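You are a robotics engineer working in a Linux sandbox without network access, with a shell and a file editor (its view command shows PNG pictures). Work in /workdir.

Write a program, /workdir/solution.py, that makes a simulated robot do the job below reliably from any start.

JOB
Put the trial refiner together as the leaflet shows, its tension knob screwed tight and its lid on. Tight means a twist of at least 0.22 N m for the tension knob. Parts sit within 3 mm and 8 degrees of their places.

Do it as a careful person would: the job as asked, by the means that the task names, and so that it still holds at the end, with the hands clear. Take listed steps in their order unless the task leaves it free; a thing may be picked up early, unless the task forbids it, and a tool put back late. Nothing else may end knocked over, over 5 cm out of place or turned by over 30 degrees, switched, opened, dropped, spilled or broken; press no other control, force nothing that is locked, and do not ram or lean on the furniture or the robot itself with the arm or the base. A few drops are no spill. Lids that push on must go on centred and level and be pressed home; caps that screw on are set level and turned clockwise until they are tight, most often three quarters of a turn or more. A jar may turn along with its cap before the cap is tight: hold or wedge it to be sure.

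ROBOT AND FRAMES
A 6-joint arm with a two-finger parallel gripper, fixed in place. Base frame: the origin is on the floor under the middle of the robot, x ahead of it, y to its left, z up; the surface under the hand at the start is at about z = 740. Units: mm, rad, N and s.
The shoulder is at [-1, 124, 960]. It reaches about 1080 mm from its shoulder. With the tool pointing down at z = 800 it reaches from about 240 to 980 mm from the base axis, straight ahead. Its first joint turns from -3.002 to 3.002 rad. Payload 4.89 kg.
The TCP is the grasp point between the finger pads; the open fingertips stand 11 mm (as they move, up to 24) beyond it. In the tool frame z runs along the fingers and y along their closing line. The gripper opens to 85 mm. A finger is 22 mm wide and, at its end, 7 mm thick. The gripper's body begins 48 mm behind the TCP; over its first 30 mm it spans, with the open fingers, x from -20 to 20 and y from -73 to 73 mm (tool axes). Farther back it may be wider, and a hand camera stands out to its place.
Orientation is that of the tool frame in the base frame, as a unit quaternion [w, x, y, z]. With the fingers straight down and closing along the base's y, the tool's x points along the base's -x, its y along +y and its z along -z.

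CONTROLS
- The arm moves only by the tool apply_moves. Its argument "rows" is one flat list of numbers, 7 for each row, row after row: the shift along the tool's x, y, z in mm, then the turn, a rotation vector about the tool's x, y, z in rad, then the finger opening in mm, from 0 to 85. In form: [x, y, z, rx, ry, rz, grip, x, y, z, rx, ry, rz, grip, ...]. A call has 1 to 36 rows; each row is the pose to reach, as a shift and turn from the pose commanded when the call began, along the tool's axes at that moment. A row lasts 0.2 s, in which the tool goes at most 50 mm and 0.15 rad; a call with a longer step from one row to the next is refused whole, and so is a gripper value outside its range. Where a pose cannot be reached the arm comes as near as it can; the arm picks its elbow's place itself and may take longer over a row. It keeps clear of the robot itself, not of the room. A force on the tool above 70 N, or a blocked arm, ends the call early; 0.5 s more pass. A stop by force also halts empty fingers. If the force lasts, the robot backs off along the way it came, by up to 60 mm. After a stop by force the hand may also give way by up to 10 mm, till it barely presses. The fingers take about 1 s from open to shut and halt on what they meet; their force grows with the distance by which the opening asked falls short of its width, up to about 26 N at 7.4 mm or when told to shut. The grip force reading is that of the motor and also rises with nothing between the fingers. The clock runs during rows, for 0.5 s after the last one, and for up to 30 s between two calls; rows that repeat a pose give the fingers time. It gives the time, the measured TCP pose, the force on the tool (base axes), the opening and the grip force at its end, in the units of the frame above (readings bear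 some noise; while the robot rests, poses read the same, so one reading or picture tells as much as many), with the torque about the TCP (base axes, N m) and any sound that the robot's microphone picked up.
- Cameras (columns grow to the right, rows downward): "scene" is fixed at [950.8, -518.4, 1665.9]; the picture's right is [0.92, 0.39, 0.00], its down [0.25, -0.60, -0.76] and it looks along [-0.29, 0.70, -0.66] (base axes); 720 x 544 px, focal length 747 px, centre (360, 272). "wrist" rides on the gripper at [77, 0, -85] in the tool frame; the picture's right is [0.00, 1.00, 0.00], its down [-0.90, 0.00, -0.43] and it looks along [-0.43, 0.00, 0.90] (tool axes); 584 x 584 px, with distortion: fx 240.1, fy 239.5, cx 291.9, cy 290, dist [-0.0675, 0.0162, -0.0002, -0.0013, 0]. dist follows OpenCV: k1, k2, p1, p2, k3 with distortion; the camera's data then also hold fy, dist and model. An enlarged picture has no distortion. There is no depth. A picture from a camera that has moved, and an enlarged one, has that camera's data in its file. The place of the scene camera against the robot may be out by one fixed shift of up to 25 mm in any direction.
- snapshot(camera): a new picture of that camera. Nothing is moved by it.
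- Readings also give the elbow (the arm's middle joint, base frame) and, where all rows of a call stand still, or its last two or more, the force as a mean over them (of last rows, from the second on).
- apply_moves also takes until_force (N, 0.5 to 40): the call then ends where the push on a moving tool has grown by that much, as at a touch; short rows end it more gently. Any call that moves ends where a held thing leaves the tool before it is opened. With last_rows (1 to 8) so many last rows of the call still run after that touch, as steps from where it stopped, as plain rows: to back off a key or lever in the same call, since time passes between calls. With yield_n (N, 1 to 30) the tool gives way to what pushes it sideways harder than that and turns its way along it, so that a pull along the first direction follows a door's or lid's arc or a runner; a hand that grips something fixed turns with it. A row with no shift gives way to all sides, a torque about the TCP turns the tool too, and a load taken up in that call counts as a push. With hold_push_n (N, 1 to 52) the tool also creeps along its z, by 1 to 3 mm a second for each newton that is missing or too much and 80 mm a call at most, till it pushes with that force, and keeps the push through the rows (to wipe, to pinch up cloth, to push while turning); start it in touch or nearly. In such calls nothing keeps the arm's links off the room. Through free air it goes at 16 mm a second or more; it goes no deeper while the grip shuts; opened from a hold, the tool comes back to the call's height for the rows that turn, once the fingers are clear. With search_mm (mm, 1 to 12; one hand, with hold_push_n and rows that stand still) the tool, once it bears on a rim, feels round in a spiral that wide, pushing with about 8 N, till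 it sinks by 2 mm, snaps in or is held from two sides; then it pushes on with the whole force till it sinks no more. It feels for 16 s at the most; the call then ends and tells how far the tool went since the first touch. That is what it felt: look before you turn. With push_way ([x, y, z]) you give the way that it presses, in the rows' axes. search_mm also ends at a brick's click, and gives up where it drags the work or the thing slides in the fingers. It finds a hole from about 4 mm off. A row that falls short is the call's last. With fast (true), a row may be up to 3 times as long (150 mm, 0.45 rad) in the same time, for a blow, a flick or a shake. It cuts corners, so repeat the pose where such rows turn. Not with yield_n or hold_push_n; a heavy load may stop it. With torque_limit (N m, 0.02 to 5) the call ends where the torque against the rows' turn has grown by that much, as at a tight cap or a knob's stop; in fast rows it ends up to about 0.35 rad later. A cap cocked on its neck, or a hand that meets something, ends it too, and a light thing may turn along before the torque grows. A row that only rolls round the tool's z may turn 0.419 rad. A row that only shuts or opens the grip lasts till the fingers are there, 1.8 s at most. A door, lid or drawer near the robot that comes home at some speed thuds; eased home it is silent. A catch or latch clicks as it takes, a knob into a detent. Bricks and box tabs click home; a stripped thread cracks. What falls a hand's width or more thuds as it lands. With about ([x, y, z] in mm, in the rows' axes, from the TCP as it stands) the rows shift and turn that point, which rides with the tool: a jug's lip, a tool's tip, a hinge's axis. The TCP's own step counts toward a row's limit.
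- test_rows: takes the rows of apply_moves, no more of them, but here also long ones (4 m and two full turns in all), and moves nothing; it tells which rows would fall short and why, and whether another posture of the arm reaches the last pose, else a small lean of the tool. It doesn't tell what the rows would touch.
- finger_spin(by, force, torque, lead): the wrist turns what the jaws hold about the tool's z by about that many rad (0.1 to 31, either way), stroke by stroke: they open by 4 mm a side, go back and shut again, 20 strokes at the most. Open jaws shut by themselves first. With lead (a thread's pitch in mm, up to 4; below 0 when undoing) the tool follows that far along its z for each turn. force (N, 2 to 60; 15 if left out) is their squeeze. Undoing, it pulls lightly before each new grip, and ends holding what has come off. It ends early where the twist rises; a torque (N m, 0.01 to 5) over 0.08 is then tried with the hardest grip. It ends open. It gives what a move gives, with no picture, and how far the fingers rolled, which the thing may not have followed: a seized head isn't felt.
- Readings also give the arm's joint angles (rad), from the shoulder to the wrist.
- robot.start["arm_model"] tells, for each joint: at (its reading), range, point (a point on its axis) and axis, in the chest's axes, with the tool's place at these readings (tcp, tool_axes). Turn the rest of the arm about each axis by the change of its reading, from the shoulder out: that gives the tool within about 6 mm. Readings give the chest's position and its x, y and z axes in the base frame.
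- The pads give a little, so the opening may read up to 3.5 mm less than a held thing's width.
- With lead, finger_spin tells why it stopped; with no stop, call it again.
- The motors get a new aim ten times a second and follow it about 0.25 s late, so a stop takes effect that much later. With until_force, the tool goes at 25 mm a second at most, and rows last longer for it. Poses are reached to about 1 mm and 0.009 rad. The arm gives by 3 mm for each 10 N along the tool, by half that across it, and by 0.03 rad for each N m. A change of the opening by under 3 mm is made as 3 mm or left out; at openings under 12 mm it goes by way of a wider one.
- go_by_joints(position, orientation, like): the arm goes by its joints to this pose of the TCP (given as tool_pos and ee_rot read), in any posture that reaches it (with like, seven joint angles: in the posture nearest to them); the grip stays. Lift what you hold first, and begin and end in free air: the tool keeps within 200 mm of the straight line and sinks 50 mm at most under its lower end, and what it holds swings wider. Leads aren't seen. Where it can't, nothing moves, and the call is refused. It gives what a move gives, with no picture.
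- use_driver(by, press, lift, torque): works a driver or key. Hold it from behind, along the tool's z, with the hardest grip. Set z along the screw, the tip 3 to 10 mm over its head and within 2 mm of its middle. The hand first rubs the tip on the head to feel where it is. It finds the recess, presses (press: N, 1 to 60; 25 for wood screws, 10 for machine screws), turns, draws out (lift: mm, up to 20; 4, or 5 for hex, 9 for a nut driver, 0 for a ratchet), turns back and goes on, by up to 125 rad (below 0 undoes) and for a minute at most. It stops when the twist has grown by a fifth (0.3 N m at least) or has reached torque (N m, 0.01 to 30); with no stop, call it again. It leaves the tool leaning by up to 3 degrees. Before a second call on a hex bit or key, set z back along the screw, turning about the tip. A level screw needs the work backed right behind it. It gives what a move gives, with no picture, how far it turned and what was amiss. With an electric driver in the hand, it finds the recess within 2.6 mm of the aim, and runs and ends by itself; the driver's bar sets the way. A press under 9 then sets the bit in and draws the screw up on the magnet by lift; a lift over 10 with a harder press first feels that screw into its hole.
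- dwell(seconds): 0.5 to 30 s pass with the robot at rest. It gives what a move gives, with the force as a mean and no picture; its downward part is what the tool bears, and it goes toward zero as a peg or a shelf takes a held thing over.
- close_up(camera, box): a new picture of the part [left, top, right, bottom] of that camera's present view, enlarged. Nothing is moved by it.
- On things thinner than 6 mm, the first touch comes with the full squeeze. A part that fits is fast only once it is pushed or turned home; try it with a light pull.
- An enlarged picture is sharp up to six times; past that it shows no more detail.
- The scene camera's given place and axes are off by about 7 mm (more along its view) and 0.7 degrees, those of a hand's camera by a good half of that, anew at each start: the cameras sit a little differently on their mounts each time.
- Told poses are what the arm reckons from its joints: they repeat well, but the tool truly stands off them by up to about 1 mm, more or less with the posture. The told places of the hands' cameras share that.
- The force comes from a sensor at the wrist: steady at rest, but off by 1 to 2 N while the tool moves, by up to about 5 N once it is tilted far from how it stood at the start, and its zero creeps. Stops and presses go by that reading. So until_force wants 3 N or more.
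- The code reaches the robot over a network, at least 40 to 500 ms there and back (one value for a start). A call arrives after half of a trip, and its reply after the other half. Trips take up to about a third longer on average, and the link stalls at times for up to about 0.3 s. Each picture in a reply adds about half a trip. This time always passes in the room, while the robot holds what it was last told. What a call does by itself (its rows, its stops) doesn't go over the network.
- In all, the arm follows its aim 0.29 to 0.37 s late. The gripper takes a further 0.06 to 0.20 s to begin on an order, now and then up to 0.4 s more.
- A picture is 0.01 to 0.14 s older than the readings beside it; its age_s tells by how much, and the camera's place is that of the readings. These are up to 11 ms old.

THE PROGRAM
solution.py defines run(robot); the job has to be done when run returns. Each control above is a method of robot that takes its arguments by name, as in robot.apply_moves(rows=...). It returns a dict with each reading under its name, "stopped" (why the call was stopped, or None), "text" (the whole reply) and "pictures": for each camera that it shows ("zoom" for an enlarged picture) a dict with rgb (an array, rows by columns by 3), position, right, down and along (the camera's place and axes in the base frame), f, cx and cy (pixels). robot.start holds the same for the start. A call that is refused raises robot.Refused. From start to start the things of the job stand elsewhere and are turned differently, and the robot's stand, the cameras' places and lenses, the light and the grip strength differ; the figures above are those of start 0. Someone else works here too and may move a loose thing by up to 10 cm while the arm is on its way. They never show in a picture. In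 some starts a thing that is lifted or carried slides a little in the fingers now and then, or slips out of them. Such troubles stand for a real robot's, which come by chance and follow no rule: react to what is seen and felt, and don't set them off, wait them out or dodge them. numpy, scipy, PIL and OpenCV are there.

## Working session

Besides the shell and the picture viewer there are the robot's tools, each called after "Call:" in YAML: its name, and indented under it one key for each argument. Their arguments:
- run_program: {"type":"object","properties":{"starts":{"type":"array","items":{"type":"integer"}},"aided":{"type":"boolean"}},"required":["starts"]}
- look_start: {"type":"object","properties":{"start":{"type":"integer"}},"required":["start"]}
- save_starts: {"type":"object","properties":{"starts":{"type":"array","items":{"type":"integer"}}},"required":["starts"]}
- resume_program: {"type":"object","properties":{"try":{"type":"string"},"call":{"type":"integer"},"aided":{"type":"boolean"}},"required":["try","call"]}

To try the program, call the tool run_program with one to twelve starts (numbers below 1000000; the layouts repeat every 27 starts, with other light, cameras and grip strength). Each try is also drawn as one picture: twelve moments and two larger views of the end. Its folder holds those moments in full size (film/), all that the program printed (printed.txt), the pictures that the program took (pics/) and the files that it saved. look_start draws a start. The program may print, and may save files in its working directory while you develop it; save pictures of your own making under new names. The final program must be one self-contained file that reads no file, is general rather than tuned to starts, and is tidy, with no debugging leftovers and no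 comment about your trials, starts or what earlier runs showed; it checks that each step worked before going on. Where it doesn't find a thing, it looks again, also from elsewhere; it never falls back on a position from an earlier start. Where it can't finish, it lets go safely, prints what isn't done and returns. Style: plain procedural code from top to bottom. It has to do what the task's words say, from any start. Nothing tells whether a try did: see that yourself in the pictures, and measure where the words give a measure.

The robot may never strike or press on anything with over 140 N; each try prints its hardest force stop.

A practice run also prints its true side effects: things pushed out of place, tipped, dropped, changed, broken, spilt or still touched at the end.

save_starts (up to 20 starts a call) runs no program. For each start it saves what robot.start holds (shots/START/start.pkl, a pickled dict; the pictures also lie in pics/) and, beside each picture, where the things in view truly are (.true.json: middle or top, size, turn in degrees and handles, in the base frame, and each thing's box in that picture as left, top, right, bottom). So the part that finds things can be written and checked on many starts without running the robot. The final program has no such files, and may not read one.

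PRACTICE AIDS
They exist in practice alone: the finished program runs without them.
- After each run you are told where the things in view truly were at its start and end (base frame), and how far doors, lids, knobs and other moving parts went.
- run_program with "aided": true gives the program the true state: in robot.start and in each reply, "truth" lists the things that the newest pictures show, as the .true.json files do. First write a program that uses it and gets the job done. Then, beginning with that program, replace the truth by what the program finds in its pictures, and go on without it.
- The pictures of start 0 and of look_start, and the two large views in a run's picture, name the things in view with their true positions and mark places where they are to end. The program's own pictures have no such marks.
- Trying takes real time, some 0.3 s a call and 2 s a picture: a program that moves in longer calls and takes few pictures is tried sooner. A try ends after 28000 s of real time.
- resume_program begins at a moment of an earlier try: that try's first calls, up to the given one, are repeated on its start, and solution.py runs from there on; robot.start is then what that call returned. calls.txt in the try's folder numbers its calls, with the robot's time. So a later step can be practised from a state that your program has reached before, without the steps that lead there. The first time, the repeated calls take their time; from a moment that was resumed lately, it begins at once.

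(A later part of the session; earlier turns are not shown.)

```bash
cd /workdir && cat dev/p5_task.py
```

```text
# ---------------------------------------------------------------- going about and looking

def go(goal, **options):
    """Move through free air; anything that ends the move early is trouble."""
    stopped = move(goal, **options)
    if S['held'] and S['width'] < S['held']['reading'] - 2:
        raise Trouble(f"the {S['held']['kind']} has slipped out of the fingers")
    if stopped:
        raise Trouble(stopped)


def is_free(tool, things, floor):
    """Whether the hand and what it holds keep well clear of the things, and floor mm over the table."""
    bodies = [(hand_shape(round(S['width'])), tool)]
    if S['held']:
        bodies.append((SHAPES[S['held']['kind']], tool @ S['held']['held']))
    return wrist_clearance(tool, things) > 10 and all(
        put(pose, outline(shape))[:, 2].min() > S['table'] + floor and clearance(shape, pose, things) > 11
        for shape, pose in bodies)


def travel(goal):
    """Go up, across at the lowest free height, and down to a pose."""
    start, things = S['aim'], surroundings()
    way = norm((goal - start)[:2, 3])
    swing = abs(roll_of(goal) - roll_of(start)) + angle(start[:3, 2], goal[:3, 2])
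    shares = np.linspace(0, 1, int(way / 18 + swing / 0.18) + 2)
    shares = shares[np.argsort(np.arange(len(shares)) * 0.618 % 1)]
    for height in np.arange(min(start[2, 3], goal[2, 3]), S['table'] + 450, 15):
        up, over = (within_reach(shift(z=max(0, height - pose[2, 3])) @ pose) for pose in (start, goal))
        if all(is_free(between(up, over, share), things, 70 if way > 80 else 25) for share in shares):
            break
    for pose in (up, over):
        if norm(pose - S['aim']) > 0.01 and norm(pose - goal) > 0.01:
            go(pose, pace=30 if S['held'] else 45)
    go(goal, pace=25 if S['held'] else 35, rest=2)


def look(point, span):
    """An enlarged picture, from where the hand camera is, of what lies within span mm of a point."""
    lens = S['robot'].start['pictures']['wrist']
    x, y, z = put(inv(S['tool'] @ CAMERA), point)
    scale = lens['f'] / z * (1 + lens['dist'][0] * min(1.5, (x * x + y * y) / z ** 2))
    half = np.clip(scale * span, 49, 200)
    u, v = np.clip([lens['cx'] + scale * x, lens['cy'] + scale * y], half, 583 - half)
    reply = S['robot'].close_up(camera='wrist', box=[int(u - half), int(v - half), int(u + half), int(v + half)])
    picture = adopt(reply['pictures']['zoom'])
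    tool = picture['pose'] @ inv(CAMERA)
    S['offset'] = S['offset'] + 0.3 * (tool - S['tool'])[:3, 3]
    S['tool'] = tool
    return dict(picture, pose=picture['pose'] @ S['mount'], wood=S['wood'], hand=[(hand_shape(S['width'])[5:], tool)])


def view(point, height, roll, span):
    """Point the open hand at a point, from about this far and as steeply as the arm can, and look at it."""
    things = surroundings()
    for back in range(height, 520, 25):
        along = DOWN[:3, 2]
        for _ in range(60):
            along = unit(along - 0.03 * way_into_reach(point - back * along, along))
        tool = within_reach(rolled(point - back * along, along, roll))
        if is_free(tool, things, 40):
            travel(tool)
            if S['grip'] < 85:
                set_grip(85)
            return look(point, span)
    raise Trouble('a place cannot be looked at')


def near(point, but=None):
    """The things that may hide something at a point."""
    return [(shape, pose) for shape, pose in surroundings(but) if distance(shape, put(inv(pose), point)) < 110]


def ground(point):
    """The point under this one on the table, or on the board that lies there."""
    boards = [pose for kind, pose in S['fixtures'] if kind == 'board']
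    raised = any((np.abs(put(inv(board), point)[:2]) < [135, 55]).all() for board in boards)
    return np.r_[point[:2], S['table'] + 8 * raised]


# ---------------------------------------------------------------- finding the base and the parts

def sight_base():
    """A rough pose of the base, seen from over the red patches that the cameras show."""
    home = S['aim']
    for swing in (0, 0.5, -0.5):
        go(shift(*SHOULDER) @ turn(z=swing) @ shift(*-SHOULDER) @ shift(z=max(0, S['table'] + 350 - home[2, 3])) @ home)
        scene = dict(adopt(S['robot'].snapshot(camera='scene')['pictures']['scene']), wood=WOOD)
        for patch in red_patches(scene) or red_patches(look(put(S['tool'], [0, 0, 300]), 500)):
            picture = view(patch, 340, 0, 260)
            picture['wood'] = S['wood'] = wood_near(picture, ground(patch))
            for score, poses in sightings('base', picture, ground(patch), 150, 1):
                if score > 0.3:
                    return poses[0], picture
    raise Trouble('the base was not found')


def measure_base():
    """Measure the base from all round, which also tells how the hand camera sits on its mount."""
    S['base'], first = sight_base()
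    centre = S['base'][:3, 3]
    front = heading(S['base'][:, 0])
    front += QUARTER * np.round((heading(centre - SHOULDER) - front) / QUARTER)
    pictures = [first]
    for way, lean, height in ((-2.1, 0, 190), (-QUARTER, 0.45, 230), (0, 0.5, 230), (0, 0, 170), (QUARTER, 0.45, 230), (2.1, 0, 190)):
        travel(within_reach(shift(*centre) @ turn(z=front + way) @ turn(y=-lean) @ DOWN @ shift(z=-height)))
        pictures.append(look(centre, 165))
    base, support = fit(SHAPES['base'], S['base'], pictures, [20, 20, 3, 0.003, 0.003, 0.1],
                        (12, 8, 5, 3, 2, 1, 1), calibrate=True)
    if support < 0.4:
        raise Trouble('the base could not be measured')
    base = shift(*base[:3, 3]) @ turn(z=heading(base[:, 0]))
    S['base'] = max(base, base @ turn(z=QUARTER), key=lambda pose: vent_contrast(pose, pictures))
    S['table'] = base[2, 3] - 70


def is_taken(kind, pose, but=None):
    """Whether a sighting falls on something that is known to be another thing."""
    point = pose[:3, 3]
    return distance(SHAPES['base'], put(inv(S['base']), point)) < 0 or any(
        norm((place - pose)[:2, 3]) < (0.75 * radius(SHAPES[other]) if (kind, other) != ('collar', 'wiper') else 0)
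        for other, place in S['loose'] if place is not but)


def survey(roll=0.0):
    """Look over the table round the base, and note where the leaflet, the board and the loose parts are."""
    frame = shift(*S['base'][:2, 3], S['table']) @ turn(z=heading(S['base'][:, 3]))
    places = [(-120, y) for y in (-450, -150, 150, 450)] + [(170, y) for y in (450, 150, -150, -450)]
    pictures = [view(put(frame, [x, y, 0]), 400, roll, 270) for x, y in places]
    middles = [on_level(picture, np.array(picture['rgb'].shape[:2]) / 2, S['table']) for picture in pictures]
    if not S['fixtures']:
        S['fixtures'] = [('leaflet', leaflet_in(pictures[4:])[1])]
    S['loose'] = []
    for kind in list(LOOKS)[1:]:
        known = [other for other, _ in S['fitted'] + S['fixtures']]
        wanted = (ORDER + ['board']).count(kind) - known.count(kind)
        found = [(score - 0.15 * sum(other == kind and norm((place - poses[0])[:2, 3]) < 15 for other, place in S['doubts']), poses[0])
                 for picture, middle in zip(pictures, middles) if wanted
                 for score, poses in sightings(kind, picture, middle, 330, 3)]
        for score, pose in sorted(found, key=lambda sighting: -sighting[0]):
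            if wanted and score > 0.35 and not is_taken(kind, pose):
                wanted -= 1
                S['loose'].append((kind, pose))
        if kind == 'board' and S['loose']:
            S['fixtures'].append(('board', measure_board(S['loose'].pop()[1])))


def measure_board(pose):
    picture = view(pose[:3, 3], 300, 0, 230)
    for _, poses in sightings('board', picture, ground(pose[:3, 3]), 120, 1):
        pose = settle('board', poses, [picture], ())[1]
    return pose


def crossing(first, a, second, b):
    """The point on one picture's ray through a that comes nearest to another picture's ray through b."""
    rays = np.c_[a - first['pose'][:3, 3], second['pose'][:3, 3] - b]
    length = np.linalg.lstsq(rays, (second['pose'] - first['pose'])[:3, 3], rcond=None)[0][0]
    return first['pose'][:3, 3] + length * rays[:, 0]


def refresh_neighbours(picture, but):
    """Bring the small things round a part up to date from a picture of it."""
    for k, (kind, pose) in enumerate(S['loose']):
        if pose is not but and radius(SHAPES[kind]) < 60 and norm((pose - but)[:2, 3]) < 110:
            for score, poses in sightings(kind, picture, ground(pose[:3, 3]), 20, 1):
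                if score > 0.5:
                    S['loose'][k] = kind, settle(kind, poses, [picture], ())[1]


def measure(kind, guess):
    """Find a part near its last known pose, from two sides. Returns its pose, the pictures and the fit's support."""
    size = radius(SHAPES[kind])
    for roll, other in ((0, 2.1), (-2.1, 0), (2.1, -2.1)):
        first = view(guess[:3, 3], 240 if size > 60 else 170, roll, 190 if size > 60 else 130)
        seen = [(score, poses) for score, poses in sightings(kind, first, ground(guess[:3, 3]), 115, 3)
                if score > 0.3 and not is_taken(kind, poses[0], guess)]
        if not seen:
            continue
        score, poses = max(seen, key=lambda sighting: sighting[0] - norm((sighting[1][0] - guess)[:2, 3]) / 600)
        place = poses[0][:3, 3]
        refresh_neighbours(first, guess)
        second = view(place, 130 if size > 60 else 100, other, size + 35)
        raised = []
        for _, again in sightings(kind, second, ground(place), 20, 1) if kind in ('wiper', 'roller') else ():
            middle = crossing(first, place, second, again[0][:3, 3])
            raised = [shift(*middle - pose[:3, 3]) @ pose for pose in again] if norm(middle - place) < 25 else []
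        support, pose = max((settle(kind, starts, [first, second], near(place, guess)) for starts in (poses, raised) if starts),
                            key=lambda result: result[0])
        if score + support > 1.0:
            return pose, [first, second], support
    return None


def find(kind):
    """Measure the nearest loose part of a kind; look the table over again if it is not where it was."""
    for roll in (None, 0.0, 1.2, -1.2):
        if roll is not None:
            survey(roll)
        for k in sorted(range(len(S['loose'])), key=lambda k: norm((S['loose'][k][1] - S['tool'])[:2, 3])):
            if S['loose'][k][0] == kind:
                found = measure(kind, S['loose'][k][1])
                if found:
                    S['loose'][k] = kind, found[0]
                    return found
                S['doubts'].append(S['loose'][k])
    return None


# ---------------------------------------------------------------- handling a part

def pick(job, pose, pictures, support):
    """Take a part as planned, after a last look whether it is still there."""
    kind, shape = job['kind'], SHAPES[job['kind']]
    set_grip(job['opening'])
    travel(job['take'] @ shift(z=-40))
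    last, screens = look(pose[:3, 3], radius(shape) + 20), near(pose[:3, 3], pose)
    seen, still = fit(shape, pose, [last], [3, 3, 0.3, 0.004, 0.004, 0.05], (3, 2, 1), screens)
    if still < 0.5 * support or norm((seen - pose)[:3, 3]) > 2.5:
        raise Trouble(f'the {kind} is not where it was measured')
    better = fit(shape, pose, pictures + [last], [1, 1, 0.5, 0.01, 0.01, 0.02], (1.5, 1), screens)[0]
    take = better @ inv(pose) @ job['take']
    S['failed'].append(take)
    if move(take, pace=5, rest=1, until_force=5) and norm((S['tool'] - take)[:3, 3]) > 2.5:
        raise Trouble(f'the fingers met something on the way to the {kind}')
    set_grip(job['width'] - 5 if kind == 'seal' else 0)
    if not -3.5 < S['width'] - job['width'] < 2.5:
        raise Trouble(f"the {kind} is not in the fingers, which read {S['width']} mm")
    S['failed'].pop()
    S['loose'] = [thing for thing in S['loose'] if thing[1] is not pose]
    job['held'] = shift(*put(inv(S['tool']), take[:3, 3]) * [1, 0, 1]) @ job['held']
    S['held'] = dict(job, reading=S['width'], home=pose)
    go(within_reach(shift(z=25) @ S['aim']), pace=5)
    if kind in ('drum', 'carrier'):
        S['spots'].append(ground(pose[:3, 3]))


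def regauge():
    """Look whether the held part has slid in the fingers, and note where it is if so."""
    shape, pose = SHAPES[S['held']['kind']], S['tool'] @ S['held']['held']
    picture = look(pose[:3, 3], radius(shape) + 15)
    pose, axes = S['tool'] @ S['held']['held'], S['tool'][:3, :3]
    firm = fit(shape, pose, [picture], [0.7, 0.5, 0.7, 0.01, 0.02, 0.01], (1.5, 1, 0.7), axes=axes)
    slid = fit(shape, pose, [picture], [2, 0.3, 5, 0.02, 0.2, 0.02], (8, 5, 3, 2, 1, 0.7), axes=axes)
    if slid[1] > firm[1] + 0.15:
        S['held']['held'] = inv(S['tool']) @ slid[0]
    elif S['held']['kind'] == 'drum':
        S['held']['held'] = inv(S['tool']) @ firm[0]
    return firm, slid


def follow_carrier(goal):
    """The goal, turned along with the carrier, which has some play on the spindle."""
    k = [kind for kind, _ in S['fitted']].index('carrier')
    carrier = S['fitted'][k][1]
    screens = near(goal[:3, 3], carrier) + [(SHAPES[S['held']['kind']], S['tool'] @ S['held']['held'])]
    seen, support = fit(SHAPES['carrier'], carrier, [look(goal[:3, 3], 85)], [0.4, 0.4, 0.3, 0.02, 0.01, 0.05],
                        (3, 2, 1, 0.7), screens, carrier[:3, :3])
    if support < 0.4:
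        return goal
    S['fitted'][k] = 'carrier', shift(*seen[:2, 3], carrier[2, 3]) @ turn(z=heading(seen[:, 0]))
    return S['fitted'][k][1] @ inv(carrier) @ goal


def height_over(goal):
    return (S['tool'] @ S['held']['held'] - goal)[2, 3]


def lower(goal, entry, drop, seating=False):
    """Bring the held part over a goal and feel it down, to where it is home or may be let go."""
    kind = S['held']['kind']
    enough = drop + 5
    for _ in range(3):
        travel(shift(z=entry + 14) @ goal @ inv(S['held']['held']))
        regauge()
        if seating and kind in ('roller', 'wiper', 'block'):
            goal = follow_carrier(goal)
        tool, things = goal @ inv(S['held']['held']), surroundings()
        lowest = next((h for h in range(0, drop, 2) if room_for(shift(z=h) @ tool, S['held']['width'] + 6, things) > 1.2), drop)
        go(shift(z=entry + 5) @ tool, pace=5, rest=1)
        move(shift(z=lowest if lowest > 4 else -2) @ tool, pace=2.5, until_force=4)
        for _ in range(3 if seating and kind not in ('roller', 'wiper') else 0):
            if height_over(goal) > enough:
                push(6, search_mm=3)
        if height_over(goal) < enough:
            return goal
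        go(shift(z=entry + 14 - height_over(goal)) @ S['aim'], pace=8)
    raise Trouble(f'the {kind} does not go down into its place')


def let_go(lift):
    opening = max(16, S['held']['width'] + 6)
    S['held'] = None
    set_grip(opening)
    go(within_reach(shift(z=lift) @ S['aim']), pace=10)


def push(force, rows=8, **options):
    """Press straight down."""
    return send([S['aim']] * rows, hold_push_n=force, push_way=[float(v) for v in -S['aim'][2, :3]], **options)


def press_carrier(seat):
    """Press on the hub, with a finger on each side of the spindle, which seats the seal too."""
    set_grip(13)
    tools = [seat @ same @ shift(z=9) @ DOWN @ shift(z=-fingertip(13)) for same in symmetries('carrier')]
    tool = min(tools, key=lambda pose: abs(roll_of(pose)))
    travel(shift(z=75) @ tool)
    move(shift(z=-1) @ tool, pace=5, until_force=5)
    push(18, 10)
    go(shift(z=80) @ tool, pace=12)


def tighten():
    """Screw the knob down until its twist has risen to the torque asked for."""
    push(8)
    S['held'] = None
    for _ in range(6):
        reply = read(S['robot'].finger_spin(by=4 * np.pi, force=15, torque=0.3, lead=1.25))
        S['aim'], S['grip'] = S['tool'], float(S['width'])
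        if reply['stopped']:
            break
    go(shift(z=40) @ S['aim'], pace=10)
    if 'torque asked' not in (reply['stopped'] or ''):
        raise Trouble('the knob did not come tight')


def seen_at(kind, seat):
    """A fitted part's pose as two pictures show it, and the fit's support."""
    size = radius(SHAPES[kind])
    pictures = [view(seat[:3, 3], 130 if size > 60 else 100, roll, size + 25) for roll in (-1.0, 1.0)]
    screens = near(seat[:3, 3])
    results = [fit(SHAPES[kind], shift(z=up) @ seat, pictures, [2, 2, 3, 0.05, 0.05, 0.04], (3, 2, 1), screens)
               for up in (0, 6, 12, 18)]
    return max(results, key=lambda result: result[1])


def seat_of(kind):
    """Where the next part of a kind belongs."""
    carriers = [pose for other, pose in S['fitted'] if other == 'carrier']
    frame = S['base']
    if kind in ('roller', 'wiper', 'block'):
        frame = carriers[0] @ shift(z=-SEATS['carrier'][0])
    side = -1 if any(other == kind for other, _ in S['fitted']) else 1
    return (frame @ shift(45 * side * (kind == 'roller'), 59.3 * side * (kind == 'wiper'), SEATS[kind][0])
            @ turn(y=QUARTER * (kind == 'roller')))


def fit_part(kind):
    """One go at a part: into its seat, or to a better spot on the table. Returns whether it is seated."""
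    found = find(kind)
    if not found:
        raise Trouble(f'the {kind} was not found')
    seat = seat_of(kind)
    job = plan_move(kind, found[0], seat)
    if not job:
        raise Trouble(f'there is no way to take the {kind}')
    pick(job, *found)
    if not job['seats']:
        lower(job['goal'], 10, 1)
        let_go(30)
        S['loose'].append((kind, job['goal']))
        return False
    seat = lower(job['goal'], *SEATS[kind][1:], seating=True)
    if kind == 'knob':
        tighten()
        seat = shift(z=-8) @ seat
    else:
        if kind == 'lid':
            push(15)
        let_go(SEATS[kind][1])
    if kind == 'carrier':
        press_carrier(seat)
    pose, support = seen_at(kind, seat)
    S['fitted'].append((kind, seat))
    return True


def recover():
    """Get the hand free and empty again."""
    if S['held'] and S['width'] > S['held']['reading'] - 2:
        home = S['held']['home']
        kind = S['held']['kind']
        lower(home, 10, 1)
        let_go(30)
        S['loose'].append((kind, home))
    elif S['held']:
        S['loose'].append((S['held']['kind'], shift(*ground(S['tool'][:3, 3]))))
        S['held'] = None
    else:
        set_grip(S['width'] + 10)
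        move(within_reach(S['aim'] @ shift(z=-50)), pace=10)


ORDER = ['drum', 'seal', 'carrier', 'roller', 'roller', 'wiper', 'wiper', 'block', 'spring', 'collar', 'knob', 'lid']


def run(robot):
    S.update(robot=robot, grip=85.0, held=None, table=740.0, wood=WOOD, mount=np.eye(4), base=shift(z=-1000),
             fixtures=[], fitted=[], loose=[], spots=[], doubts=[], failed=[])
    S['aim'] = adopt(robot.start['pictures']['wrist'])['pose'] @ inv(CAMERA)
    S['offset'] = S['aim'][:3, 3] - robot.start['tool_pos']
    read(robot.start)
    measure_base()
    survey()
    for kind in ORDER:
        for _ in range(6):
            try:
                if fit_part(kind):
                    break
            except Trouble as trouble:
                print(f'{kind}: {trouble}')
                recover()
        else:
            print('Not done:', ', '.join(ORDER[len(S['fitted']):]))
            return
    print('The refiner is put together.')
```

```bash
cd /workdir && cat dev/p3a_fit.py dev/p3b_find.py dev/p3c_place.py
```

```text
# ---------------------------------------------------------------- measuring in pictures

def adopt(picture):
    """Add the camera's pose, corrected as far as it is known, and the hand's place to a picture."""
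    pose = np.eye(4)
    pose[:3] = np.c_[picture['right'], picture['down'], picture['along'], picture['position']]
    return dict(picture, pose=pose, tone=np.sqrt(picture['rgb'].astype(np.float32) + 10), hand=[])


def pixels(picture, points):
    q = put(inv(picture['pose']), points)
    return picture['f'] * q[..., :2] / np.maximum(q[..., 2:], 1) + [picture['cx'], picture['cy']]


def on_level(picture, pixel, level):
    """Where the ray through a pixel meets a level plane."""
    ray = picture['pose'][:3, :3] @ [pixel[0] - picture['cx'], pixel[1] - picture['cy'], picture['f']]
    return picture['pose'][:3, 3] + ray * (level - picture['pose'][2, 3]) / min(ray[2], -1)


def sample(image, spots):
    flat = spots.reshape(len(spots), -1, 2).astype(np.float32)
    found = cv2.remap(image, flat, None, cv2.INTER_LINEAR, borderMode=cv2.BORDER_REPLICATE)
    return found.reshape(spots.shape[:-1] + image.shape[2:])


def visible_edges(picture, shape, pose, screens):
    """The pieces of a shape's edges that neither it, the hand nor the screens hide."""
    eye = picture['pose'][:3, 3]
    points, spans = edges(shape, np.clip(radius(shape) / 14, 1.5, 6), put(inv(pose), eye))
    keep = np.arange(len(points))
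    for other, place in [(shape, pose)] + picture['hand'] + list(screens):
        start = put(inv(place) @ pose, points[keep])
        rays = start[:, None] + unit(put(inv(place), eye) - start)[:, None] * np.geomspace(0.8, 220, 44)[:, None]
        keep = keep[distance(other, rays).min(1) > (-0.15 if other is shape else 0.3)]
    return points[keep], spans[keep]


def nearest_edges(picture, points, spans, reach):
    """For each edge piece: the picture's normal to it, the way in mm to an edge within reach, and its weight."""
    middle = pixels(picture, points)
    along = pixels(picture, points + spans) - middle
    normal = unit(along[:, ::-1] * [1, -1])
    scale = picture['f'] / np.median(put(inv(picture['pose']), points)[:, 2])
    step = max(0.5, reach * scale / 10)
    spots = (middle[:, None, None] + normal[:, None, None] * step * np.arange(-11, 12)[:, None, None]
             + along[:, None, None] * np.linspace(-0.5, 0.5, 5)[:, None])
    tones = sample(cv2.GaussianBlur(picture['tone'], (0, 0), max(0.7, 0.7 * step)), spots).mean(2)
    slope = norm(tones[:, 2:] - tones[:, :-2], axis=2)
    peak = (slope[:, 1:-1] >= slope[:, 2:]) & (slope[:, 1:-1] >= slope[:, :-2])
    best = np.argmax(slope[:, 1:-1] * peak * np.exp(-0.5 * (np.arange(-9, 10) / 6) ** 2), 1) + 1
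    before, top, after = (slope[np.arange(len(best)), best + k] for k in (-1, 0, 1))
    way = (best - 10 + np.clip(0.5 * (before - after) / (before - 2 * top + after - 1e-6), -0.5, 0.5)) * step / scale
    inside = ((middle > 4) & (middle < np.array(picture['rgb'].shape[1::-1]) - 5)).all(1)
    usable = inside & (norm(along, axis=1) > 0.25 * scale * norm(spans, axis=1))
    return normal[usable], way[usable], (np.clip(top / 0.6 - 0.15, 0, 1) * peak.any(1))[usable], points[usable]


def fit(shape, pose, pictures, spread, reaches=(4, 2, 1), screens=(), axes=np.eye(3), calibrate=False):
    """Bring a shape's edges onto those in the pictures.

    spread tells how far the pose may be off, as shifts along and turns about the given axes. With calibrate
    the hand camera's mount is corrected too. Returns the pose and the share of the edges that were found.
    """
    stiffness = 1 / np.r_[spread, np.array([8, 8, 15, 0.02, 0.02, 0.02]) * (1 if calibrate else 1e-6)] ** 2
    moved, support = np.zeros(12), 0.0
    for level, reach in enumerate(reaches):
        if level % 2 == 0:
            outlines = [visible_edges(picture, shape, pose, screens) for picture in pictures]
        for _ in range(2):
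            rows, ways, weights = [], [], []
            for picture, (points, spans) in zip(pictures, outlines):
                if len(points) < 8:
                    continue
                normal, way, weight, points = nearest_edges(picture, put(pose, points), spans @ pose[:3, :3].T, reach)
                q = put(inv(picture['pose']), points)
                push = np.c_[normal, -(normal * q[:, :2]).sum(1) / q[:, 2]]
                world = push @ picture['pose'][:3, :3].T
                rows.append(np.c_[world @ axes, np.cross(points - pose[:3, 3], world) @ axes, -push, np.cross(push, q)])
                ways.append(way)
                weights.append(weight)
            if sum(map(len, ways)) < 8:
                return pose, 0.0
            rows, ways, weights = np.vstack(rows), np.hstack(ways), np.hstack(weights)
            change = np.zeros(12)
            for width in reach * np.array([0.6, 0.4, 0.25, 0.15, 0.15]) + 0.1:
                trust = weights / (1 + ((ways - rows @ change) / width) ** 2) / (3 * width) ** 2
                change = np.linalg.solve(rows.T * trust @ rows + np.diag(stiffness),
                                         rows.T * trust @ ways - stiffness * moved)
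            moved += change
            pose = shift(*pose[:3, 3] + axes @ change[:3]) @ turn(*axes @ change[3:6]) @ shift(*-pose[:3, 3]) @ pose
            support = np.mean(weights * (np.abs(ways - rows @ change) < 0.5))
            if calibrate:
                S['mount'] = S['mount'] @ from_row(change[6:])
                for picture in pictures:
                    picture['pose'] = picture['pose'] @ from_row(change[6:])
    return pose, support


# ---------------------------------------------------------------- recognising things

def silhouette(shape, project, size):
    """A mask of the shape, whose points project gives the pixels for."""
    mask = np.zeros(size, np.uint8)
    circle = np.array([[np.cos(t), np.sin(t), 0] for t in np.arange(24) * np.pi / 12])
    corners = np.array([[x, y, z] for x in (-1, 1) for y in (-1, 1) for z in (-1, 1)])

    def filled(points):
        outline = cv2.convexHull(np.clip(16 * project(points), -1e6, 1e6).astype(np.int32))
        return cv2.fillConvexPoly(np.zeros(size, np.uint8), outline, 1, shift=4)

    for form, centre, extent in shape:
        if form == 'box':
            mask |= filled(centre + corners * extent)
        else:
            ends = np.add(centre, [[0, 0, extent[2]], [0, 0, -extent[2]]])
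            hole = filled(ends[0] + circle * extent[1]) & filled(ends[1] + circle * extent[1]) if extent[1] else 0
            mask |= filled(np.vstack([end + circle * extent[0] for end in ends])) & (1 - hole)
    return mask


def ramp(value, none, full):
    return np.clip((value - none) / (full - none), 0, 1)


def blur(image, width):
    return cv2.GaussianBlur(image.astype(np.float32), (0, 0), width)


def tints(picture):
    """Log brightness, and log red and blue against green, of each pixel."""
    tone = np.log(blur(picture['rgb'], 0.8) + 8)
    return tone[..., 1], tone[..., ::2] - tone[..., 1:2]


def wood_near(picture, centre):
    """The table's tint in a ring round the base."""
    ring = [centre + [r * np.cos(t), r * np.sin(t), 0] for r in range(130, 200, 10) for t in np.arange(0, 6.28, 0.05)]
    found = sample(tints(picture)[1], pixels(picture, np.array(ring)))
    found = found[norm(found - WOOD, axis=1) < 0.16]
    return np.median(found, 0) if len(found) > 20 else WOOD


def materials(picture):
    """How much each pixel looks like each material, judged against the table's colour."""
    if 'looks' not in picture:
        light, tint = tints(picture)
        wood = picture['wood']
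        for _ in range(3):
            table = norm(tint - wood, axis=2) < 0.05
            wood = np.median(tint[table], 0) if table.mean() > 0.03 else wood
        red, blue = np.moveaxis(tint - wood, 2, 0)
        usual = np.median(light[table] if table.any() else light)
        light = light - usual - blur((light - usual) * table, 30) / (blur(table, 30) + 0.01)
        speck = max(3, 2.2 * picture['f'] / (picture['pose'][2, 3] - S['table']))
        grain = np.sqrt(blur((light - blur(light, speck)) ** 2, speck))
        plain = ramp(blue, 0.42, 0.32) * ramp(blue, -0.3, -0.15) * ramp(red, 0.2, 0.1)
        grey = plain * ramp(blue, 0.035, 0.09)
        free = 1 - sum(silhouette(shape, lambda p: pixels(picture, put(pose, p)), light.shape)
                       for shape, pose in picture['hand'])
        looks = {'wood': ramp(np.abs(red + blue), 0.12, 0.06) * ramp(blue, 0.08, 0.04) * ramp(blue, -0.4, -0.3),
                 'red': ramp(red, 0.3, 0.5),
                 'blue': ramp(blue, 0.25, 0.42) * ramp(red, -0.12, -0.25),
                 'brass': ramp(blue, -0.3, -0.48) * ramp(red, 0.55, 0.4),
                 'beech': ramp(blue, -0.05, -0.11) * ramp(blue, -0.45, -0.33) * ramp(red, 0.05, 0.1) * ramp(red, 0.4, 0.3),
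                 'dark': plain * ramp(light, -0.45, -0.7),
                 'grey': grey,
                 'clear': grey * ramp(np.abs(light + 0.12), 0.4, 0.25) * ramp(grain, 0.1, 0.05),
                 'steel': grey * np.maximum(ramp(light, -0.2, -0.35), ramp(grain, 0.05, 0.1)),
                 'mottled': grey * ramp(grain, 0.04, 0.08),
                 'paper': plain * ramp(blue, 0.03, 0.08) * ramp(light, -0.3, -0.1)}
        picture['looks'] = {name: (look * free).astype(np.float32) for name, look in looks.items()}
    return picture['looks']


WOOD = np.array([0.15, -0.26])
QUARTER = np.pi / 2

# What each thing looks like, and the ways it can lie: its middle's height, its tilt, and after how much
# of a turn about the vertical it looks the same again.
LOOKS = {
    'base': ('red', [(70, 0, 90)]),
    'board': ('beech', [(4, 0, 360)]),
    'lid': ('clear', [(14, 0, 1)]),
    'drum': ('steel', [(38, 0, 1)]),
    'carrier': ('grey', [(9, 0, 180)]),
    'wiper': ('blue', [(6.2, 81, 360)]),
    'seal': ('red', [(3, 0, 1)]),
    'collar': ('brass', [(4, 0, 1)]),
    'roller': ('mottled', [(30, 90, 180), (26, 19, 360)]),
    'block': ('dark', [(7, 0, 180)]),
    'knob': ('dark', [(15, 0, 60)]),
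    'spring': ('mottled', [(13, 0, 1)]),
}


def resting(kind, step):
    """The poses in which a thing can lie on a level top at the origin, step degrees apart."""
    return [shift(z=height) @ turn(z=np.radians(yaw)) @ turn(y=np.radians(tilt))
            for height, tilt, period in LOOKS[kind][1] for yaw in range(0, period, step)]


def compare(kind, picture, spot, window, step):
    """Match a thing's silhouette, as it would look lying at spot, with the picture up to window mm from there.

    Returns for each resting pose a map of scores over the ground, and the width of the maps' cells.
    """
    shape = [tube(93, 0, 37, 38)] if kind == 'drum' else SHAPES[kind]
    cell = np.clip(radius(shape) / 24, 0.7, 6)
    half, wide = int((1.6 * radius(shape) + 8) / cell), int(window / cell)
    eye, poses = picture['pose'][:3, 3] - spot, resting(kind, step)
    level = poses[0][2, 3]
    x, y = np.meshgrid(*2 * [cell * np.arange(-half - wide, half + wide + 1)])
    spots = pixels(picture, spot + np.dstack([x, y, 0 * x + level])).astype(np.float32)
    look, wood = (cv2.remap(materials(picture)[name], spots, None, cv2.INTER_LINEAR) for name in (LOOKS[kind][0], 'wood'))

    def ground(points):
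        return (eye[:2] + (points - eye)[:, :2] * (level - eye[2]) / np.minimum(points[:, 2:] - eye[2], -1)) / cell + half

    maps = []
    for pose in poses:
        inner = silhouette(shape, lambda p: ground(put(pose, p)), (2 * half + 1,) * 2).astype(np.float32)
        band = (blur(inner, max(2.5, 3 / cell)) > 0.04) * (1 - inner)
        band /= band.sum() + 1
        score = cv2.matchTemplate(look, inner / (inner.sum() + 1) - band, cv2.TM_CCORR)
        maps.append(score * ramp(cv2.matchTemplate(wood, band, cv2.TM_CCORR), 0.1, 0.45))
    return poses, np.array(maps), cell


def sightings(kind, picture, spot, window, count):
    """The likeliest places of a thing in a picture: a list of (score, poses), the best pose first."""
    _, maps, cell = compare(kind, picture, spot, window, 30)
    rough, found = maps.max(0), []
    for _ in range(count):
        _, score, _, peak = cv2.minMaxLoc(rough)
        if score < 0.15:
            break
        cv2.circle(rough, peak, int(radius(SHAPES[kind]) / cell), 0, -1)
        place = spot + np.r_[cell * (np.array(peak) - len(rough) // 2), 0]
        poses, maps, _ = compare(kind, picture, place, 6 + 0.2 * radius(SHAPES[kind]), 6)
        peaks = [cv2.minMaxLoc(scores)[1::2] for scores in maps]
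        poses = [shift(*place) @ shift(*cell * (np.array(at) - len(maps[0]) // 2)) @ pose for (_, at), pose in zip(peaks, poses)]
        order = np.argsort([-score for score, _ in peaks])
        found.append((peaks[order[0]][0], [poses[k] for k in order if peaks[k][0] > 0.9 * peaks[order[0]][0] - 0.01]))
    return sorted(found, key=lambda sighting: -sighting[0])


def settle(kind, poses, pictures, screens):
    """The best fit to the pictures, out of those that begin at clearly different ones of these poses."""
    starts, results = [], []
    for pose in poses:
        if len(starts) < 6 and all(norm(as_row(inv(other) @ pose)[3:]) > 0.3 for other in starts):
            starts.append(pose)
            loose = [([4, 4, 4, 0.15, 0.15, 0.1], 0.95)] if kind in ('wiper', 'roller') else []
            for spread, doubt in [([4, 4, 0.7, 0.004, 0.004, 0.1], 1)] + loose:
                fitted, support = fit(SHAPES[kind], pose, pictures, spread, (6, 4, 2.5, 1.5, 1), screens)
                results.append((support * doubt, fitted))
    return max(results, key=lambda result: result[0])


def shown(picture, look, points):
    """How much the picture looks like a material at points; nothing outside it."""
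    spots = pixels(picture, points).astype(np.float32)
    return cv2.remap(look, spots, None, cv2.INTER_LINEAR)


def red_patches(picture):
    """The middles of a picture's large red patches, taken to lie at the height of the base, the largest first."""
    _, _, stats, middles = cv2.connectedComponentsWithStats(
        cv2.morphologyEx((materials(picture)['red'] > 0.5).astype(np.uint8), cv2.MORPH_CLOSE, np.ones((7, 7))))
    places = [on_level(picture, middles[k], S['table'] + 50) for k in 1 + np.argsort(-stats[1:, 4]) if stats[k, 4] > 500]
    return [place for place in places if 400 < norm((place - SHOULDER)[:2]) < 1000][:2]


def vent_contrast(pose, pictures):
    """How strongly the stripes of the vents show on the faces across the pose's x."""
    best = 0.0
    for picture in pictures:
        eye = put(inv(pose), picture['pose'][:3, 3])
        if abs(eye[0]) > 135:
            stripes = np.array([[[100 * np.sign(eye[0]), 7.1 * k, z] for z in range(-48, -27, 3)] for k in range(-9, 10)])
            red = shown(picture, tints(picture)[1][..., 0], put(pose, stripes)).mean(1)
            best = max(best, np.median((red[:-1:2] + red[2::2]) / 2 - red[1::2]))
    return best


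def leaflet_in(pictures):
    """The leaflet's pose: paper inside the lower part of its border, and table outside."""
    x, y = np.linspace(-200, 200, 24), np.linspace(-155, -30, 8)
    border = np.vstack([np.c_[x, 0 * x - 163], np.c_[0 * y - 210, y], np.c_[0 * y + 210, y]])
    inward = np.repeat([[0, 1], [1, 0], [-1, 0]], [24, 8, 8], 0)
    standing = shift(z=133) @ turn(z=-QUARTER) @ turn(x=np.radians(54))
    best = shift(*S['base'][:2, 3], S['table']) @ turn(z=heading(S['base'][:, 3])) @ shift(x=330)
    for step, count, swing in ((16, 16, 0.07), (5, 5, 0.02), (2, 4, 0.007)):
        steps = np.arange(-count, count + 1)
        moves = np.array([[a, b, 0] for a in step * steps for b in step * steps])
        scores = []
        for yaw in swing * steps[np.abs(steps) < 9]:
            score = 0
            for side in (1, -1):
                probes = put(turn(z=yaw) @ standing, np.c_[border + side * (step + 1) * inward, 0 * border[:, 0]])
                score += side * sum(shown(picture, blur(materials(picture)['paper'] - materials(picture)['wood'], step / 4),
                                          put(best, moves[:, None] + probes)).mean(1) for picture in pictures)
            scores.append((score.max(), best @ shift(*moves[score.argmax()]) @ turn(z=yaw)))
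        score, best = max(scores, key=lambda entry: entry[0])
    return score, best @ standing
```

```bash
cd /workdir && cat dev/p4_plan.py dev/hook.py dev/sm.py dev/rp.py dev/mk.sh dev/build.sh; ls runs | tail -20
```

```text
# ---------------------------------------------------------------- choosing grips

# Ways to take each part: the point between the pads, the closing line's turn from the part's y, the width there,
# how far the fingertips reach past the point, and the tool's leans about the closing line, the best ones first.
GRIPS = {
    'drum': [((0, 91.9, 21), 0, 4, (17,), (0,))],
    'seal': [((0, 0, 0), 0, 30, (1.5, 0), (0, 12, 24, 36))],
    'carrier': [((0, 0, 5.5), 0, 24, (3.5,), (0, 10))],
    'roller': [((0, 0, 0), 0, 60, (3,), (90, 105, 120, 135))],
    'wiper': [((0, 0, 20), 0, 37, (4, 2, 0, -2), (36, 45, 55, 66, 81, 96, 111, 126))],
    'block': [((0, 0, 0), 0, 24, (4, 1), (0, 15, 30, 45)), ((0, 0, 0), 90, 50, (4, 1), (0, 15, 30, 45))],
    'spring': [((0, 0, 4), 0, 17, (5,), (0, 15, 30, 45))],
    'collar': [((0, 0, 0), 0, 26, (2.5, 0.5), (0, 12, 24, 36))],
    'knob': [((0, 0, 7), 90, 33, (5,), (0, 15, 30, 45))],
    'lid': [((0, 0, 7), 0, 54, (7, 4), (0, 12, 24, 36))],
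}

# For each part: its middle's height over the platter when seated, the height over that at which it first
# meets the rest, and the greatest one from which it may be let go to slide home.
SEATS = {
    'drum': (38, 112, 2), 'seal': (25, 90, 23), 'carrier': (37, 84, 2), 'roller': (40, 72, 12), 'wiper': (38, 40, 26),
    'block': (53, 66, 4), 'spring': (73, 52, 4), 'collar': (90, 26, 4), 'knob': (116, 10, 0), 'lid': (84, 51, 0),
}


@lru_cache
def symmetries(kind):
    """The turns that leave a part looking the same."""
    step = {'roller': 10, 'knob': 60, 'carrier': 180, 'wiper': 180, 'block': 180}.get(kind, 15)
    spins = [turn(z=np.radians(spin)) for spin in range(0, 360, step)]
    return spins + [turn(x=np.pi) @ spin for spin in spins if kind == 'roller']


def grips(kind):
    """A list of (cost, tool pose in the part's frame, width), the cheapest first."""
    found = []
    for rank, (pinch, yaw, width, depths, leans) in enumerate(GRIPS[kind]):
        for lean in leans:
            for side in (0, 5, -5, 8, -8) if lean else (0,):
                for shallow, depth in enumerate(depths):
                    pose = (shift(*pinch) @ turn(z=np.radians(yaw)) @ turn(y=-np.radians(lean)) @ DOWN
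                            @ shift(side, 0, depth - fingertip(width)))
                    cost = rank + (lean - leans[0]) / 12 + side ** 2 / 60 + shallow
                    found += [(cost, pose, width), (cost, pose @ turn(z=np.pi), width)]
    return sorted(found, key=lambda grip: grip[0])


def surroundings(but=None):
    """All known things as (shape, pose), but for the one at the given pose."""
    things = [('base', S['base'])] + S['fixtures'] + S['fitted'] + S['loose']
    return [(SHAPES[kind], pose) for kind, pose in things if pose is not but]


def room_for(tool, opening, things):
    """The hand's and the wrist's least distance from the things; none if a fingertip would touch the table."""
    hand = hand_shape(opening)
    if put(tool, outline(hand))[:, 2].min() < S['table'] + 0.8:
        return 0.0
    return min(clearance(hand, tool, things), wrist_clearance(tool, things))


def cheapest(tools, openings, lift, things, limit):
    """The cheapest of these tool poses that is clear of the things and in reach, also lifted, as (cost, pose)."""
    best = limit, None
    tools = [tool for tool in tools if tool[2, 2] < -0.5
             and all(reachable(pose) for pose in (tool, shift(z=lift) @ tool, tool @ shift(z=-40)))]
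    costs = [0.25 * roll_of(tool) ** 2 + 6 * abs(tool[2, 1])
             + 2 * sum(norm(as_row(inv(failed) @ tool) / [20, 20, 20, 0.4, 0.4, 0.4]) < 1 for failed in S['failed'])
             for tool in tools]
    for k in np.argsort(costs):
        if costs[k] >= best[0]:
            break
        room = min(room_for(tools[k], opening, things) for opening in openings)
        if room > 0.8:
            room = min(room, room_for(tools[k] @ shift(z=-25), openings[0], things))
            cost = costs[k] + 0.6 * max(0, 6 - room)
            best = (cost, tools[k]) if room > 0.8 and cost < best[0] else best
    return best


def plan(kind, pose, goals, entry, drop, askew=(0,)):
    """The best grip for bringing a part from its pose to one of the goals, or None.

    With askew the pads may meet the part at these slants, which the squeeze takes out.
    """
    things, best, limit = surroundings(pose), None, 30
    for cost, grip, width in grips(kind):
        if cost >= limit:
            break
        if kind == 'knob' and entry == SEATS[kind][1] and grip[2, 2] > -0.999:
            continue
        openings = width + {'drum': 20, 'knob': 15}.get(kind, 10), width
        tips = shift(z=fingertip(width))
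        tools = [pose @ same @ grip @ tips @ turn(x=slant) @ inv(tips) for same in symmetries(kind) for slant in askew]
        first, take = cheapest(tools, openings, 20, things, limit - cost)
        if take is None:
            continue
        tools = [shift(z=drop) @ goal @ same @ grip for goal in goals for same in symmetries(kind)]
        second, give = cheapest(tools, (width + 6, width), entry - drop + 10, things, limit - cost - first)
        if give is not None:
            limit = cost + first + second
            best = dict(kind=kind, take=take, opening=openings[0], width=width, held=inv(grip), cost=limit,
                        goal=shift(z=-drop) @ give @ inv(grip))
    return best


def plan_move(kind, pose, seat):
    """A plan to seat a part or, where no grip serves, to lay it on a free spot from where one does."""
    direct = plan(kind, pose, [seat], *SEATS[kind][1:])
    if direct:
        return dict(direct, seats=True)
    things, goals = surroundings(pose), []
    spots = [spot for spot in S['spots'] if clearance([tube(45, 0, 1, 40)], shift(*spot), things) > 20]
    for yaw in np.radians([0, 40, -40, 80, -80]):
        for spot in spots:
            goal = shift(*spot) @ turn(z=heading(SHOULDER - spot) + yaw) @ resting(kind, 360)[0]
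            if len(goals) < 4 and plan(kind, goal, [seat], *SEATS[kind][1:]):
                goals.append(goal)
    relay = plan(kind, pose, goals, 20, 1) or plan(kind, pose, goals, 20, 1, (0.13, -0.13))
    return relay and dict(relay, seats=False)


# ---- dev only
import pickle, time, traceback
np.set_printoptions(precision=1, suppress=True, linewidth=200)
H = dict(truth=[], pics=[], states=[], out=open('log.txt', 'w'), t0=time.time(), n=0)
def note(*a):
    print('%4d %4.0f' % (H['n'], S['reply']['clock']), *a, file=H['out'], flush=True)
def tru(kind, p):
    c = [t for t in H['truth'] if t['name'].split()[-1] == kind]
    if not c: return '-'
    t = min(c, key=lambda t: norm(np.array(t['centre']) - p[:3, 3]))
    ax = 2 if kind in ('wiper', 'roller') and abs(p[2, 2]) < .7 else 0
    per = {'carrier': 180, 'block': 180, 'knob': 60, 'wiper': 180, 'roller': 180, 'base': 180}.get(kind, 1e-3)
    dy = (np.degrees(heading(p[:, ax])) - t['yaw'] + 30 * (kind == 'knob') + per / 2) % per - per / 2
    return 'err %s dyaw %.0f tilt %.0f/%d' % (p[:3, 3] - t['centre'], dy, np.degrees(np.arccos(np.clip(p[2, 2], -1, 1))), t['tilt'])
class Spy:
    def __init__(self, r): self.r = r; self.start = r.start; self.Refused = r.Refused
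    def __getattr__(self, name):
        def call(**k):
            H['n'] += 1
            r = getattr(self.r, name)(**k)
            if r.get('pictures') and r.get('truth'): H['truth'] = r['truth']
            if r.get('stopped'): note('   stop', name, r['stopped'].split('; the comm')[0].replace('the force on the tool changed by as much as was asked', 'guard')[:150], r['tool_pos'], r['ft_force'], r['grip_width'])
            for l in r['text'].split('\n'):
                if 'sound' in l or 'heard' in l or 'short' in l or 'search' in l or 'felt' in l: note('   text', l[:160])
            return r
        return call
def wrap(name, after):
    f = globals()[name]
    def g(*a, **k):
        r = f(*a, **k); after(r, *a, **k); return r
    globals()[name] = g
def keep(r, *a):
    import sys
    st = [f.name for f in traceback.extract_stack() if f.name not in ('g', 'keep', 'view', 'run', 'fit_part')]
    H['pics'].append(dict({k: v for k, v in r.items() if k not in ('rgb', 'tone', 'looks')}, truth=H['truth'], label=st[-1], n=H['n'], tool=S['tool'], width=S['width'],
                          state=pickle.dumps({k: v for k, v in S.items() if k not in ('robot', 'reply')})))
wrap('look', keep)
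wrap('measure_base', lambda r: note('base', tru('base', S['base']), 'mount', as_row(S['mount'])[:3], np.degrees(as_row(S['mount'])[3:])))
wrap('survey', lambda r, *a: note('survey', *['%s(%d,%d)' % (k, *p[:2, 3]) for k, p in S['fixtures'] + S['loose']]))
wrap('measure', lambda r, k, g: note(k, 'measured', r and '%.2f %s moved %d' % (r[2], tru(k, r[0]), norm((r[0] - g)[:2, 3]))))
wrap('plan_move', lambda r, k, *a: note('  plan', r and 'seats=%d cost %.1f lean %.0f' % (r['seats'], r['cost'], np.degrees(np.arccos(-r['take'][2, 2])))))
wrap('pick', lambda r, *a: note('  picked', S['held']['reading'], S['width']))
_regauge = regauge
def regauge():
    before = S['held']['held']; r = _regauge(); D = [inv(S['tool']) @ x[0] for x in r]
    note('  in hand', *['%.2f %s %.0f' % (x[1], (d - before)[:3, 3], np.degrees(as_row(d @ inv(before))[4])) for x, d in zip(r, D)], tru(S['held']['kind'], S['tool'] @ S['held']['held'])); return r
wrap('follow_carrier', lambda r, g: note('  follow', (r - g)[:2, 3], tru('carrier', [p for k, p in S['fitted'] if k == 'carrier'][0])))
wrap('lower', lambda r, g, *a, **k: note('  lowered to %.1f' % height_over(g)))
wrap('push', lambda r, *a, **k: note('  pushed %.1f' % (S['tool'][2, 3] - S['base'][2, 3]), k, S['reply']['ft_force']))
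wrap('seen_at', lambda r, k, s: note('  seen %.2f' % r[1], (r[0] - s)[:3, 3], np.degrees(as_row(inv(s) @ r[0])[3:]), '| seat', tru(k, s)))
_recover = recover
def recover(*a):
    note('TROUBLE', traceback.format_exc().strip().split('\n')[-1][:200]); return _recover(*a)
_run = run
def run(robot):
    try: _run(Spy(robot))
    except Exception: note(traceback.format_exc()); print(traceback.format_exc()[-300:])
    finally:
        note('end; real %.0f s, cpu %.0f s' % (time.time() - H['t0'], time.process_time())); pickle.dump(H['pics'], open('pics.pkl', 'wb'))
import sys,glob,re
# summary of logs: sm.py 023 [pattern]
pat=sys.argv[2] if len(sys.argv)>2 else 'TROUBLE|Traceback|Error|text|end;'
for f in sorted(glob.glob('/workdir/runs/%s*/log.txt'%sys.argv[1])):
    print('==',f.split('/')[-2])
    for l in open(f):
        if re.search(pat,l): print(re.sub(' +',' ',l.rstrip().replace('<run_path>.Trouble: ',''))[:int(sys.argv[3]) if len(sys.argv)>3 else 170])
import sys; sys.path.insert(0,'/workdir/dev')
from core import *
import pickle,glob,time
np.set_printoptions(precision=2,suppress=True,linewidth=190)
def load(run):
    run=glob.glob('/workdir/runs/'+run)[0]; P=pickle.load(open(run+'/pics.pkl','rb')); files=sorted(glob.glob(run+'/pics/*zoom.png'))
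    for p,f in zip(P,files): p['file']=f
    return P
def use(p):
    S.update(pickle.loads(p['state'])); p=dict(p); p['rgb']=cv2.imread(p['file'])[:,:,::-1].copy(); p['tone']=np.sqrt(p['rgb'].astype(np.float32)+10); return p
def truth(p,kind,near):
    c=[t for t in p['truth'] if t['name'].split()[-1]==kind]
    return min(c,key=lambda t:norm(t['centre']-near)) if c else None
def draw(p,items,size=380,txt='',zoom=None):
    im=p['rgb'][:,:,::-1].copy(); c,h=np.array([292,292.]),292
    if zoom is not None: c=pixels(p,zoom[0]); h=zoom[1]*p['f']/put(inv(p['pose']),zoom[0])[2]
    k=size/2/h; im=cv2.warpAffine(im,np.array([[k,0,size/2-k*c[0]],[0,k,size/2-k*c[1]]]),(size,size))
    for (shape,T),col in zip(items,[(0,255,0),(0,0,255),(255,0,255),(255,255,0)]*5):
        pts,_=visible_edges(dict(p,hand=[]),shape,T,())
        for u in (pixels(p,put(T,pts))-c)*k+size/2: cv2.circle(im,(int(u[0]*8),int(u[1]*8)),6,col,-1,cv2.LINE_AA,3)
    cv2.putText(im,txt,(3,12),0,0.45,(0,255,255)); return im
def sheet(tiles,cols=4):
    tiles=tiles+[tiles[0]*0]*(-len(tiles)%cols); cv2.imwrite('/tmp/m.png',np.vstack([np.hstack(tiles[i:i+cols]) for i in range(0,len(tiles),cols)]))
#!/bin/bash
cd /workdir; dev/build.sh; cat dev/core.py dev/hook.py > solution.py; python3 -m pyflakes dev/core.py 2>/dev/null; python3 -c "import ast;ast.parse(open('solution.py').read())"; wc -l dev/core.py
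#!/bin/bash
cd /workdir; cat dev/p1_geometry.py dev/p2_motion.py dev/p3a_fit.py dev/p3b_find.py dev/p3c_place.py dev/p4_plan.py dev/p5_task.py 2>/dev/null > dev/core.py
019_start31
019_start35
019_start39
019_start41
019_start42
019_start44
019_start47
019_start50
019_start53
019_start61
020_start1
020_start3
021_start3
022_start3
023_start107
023_start82
023_start84
023_start86
023_start88
023_start93
```

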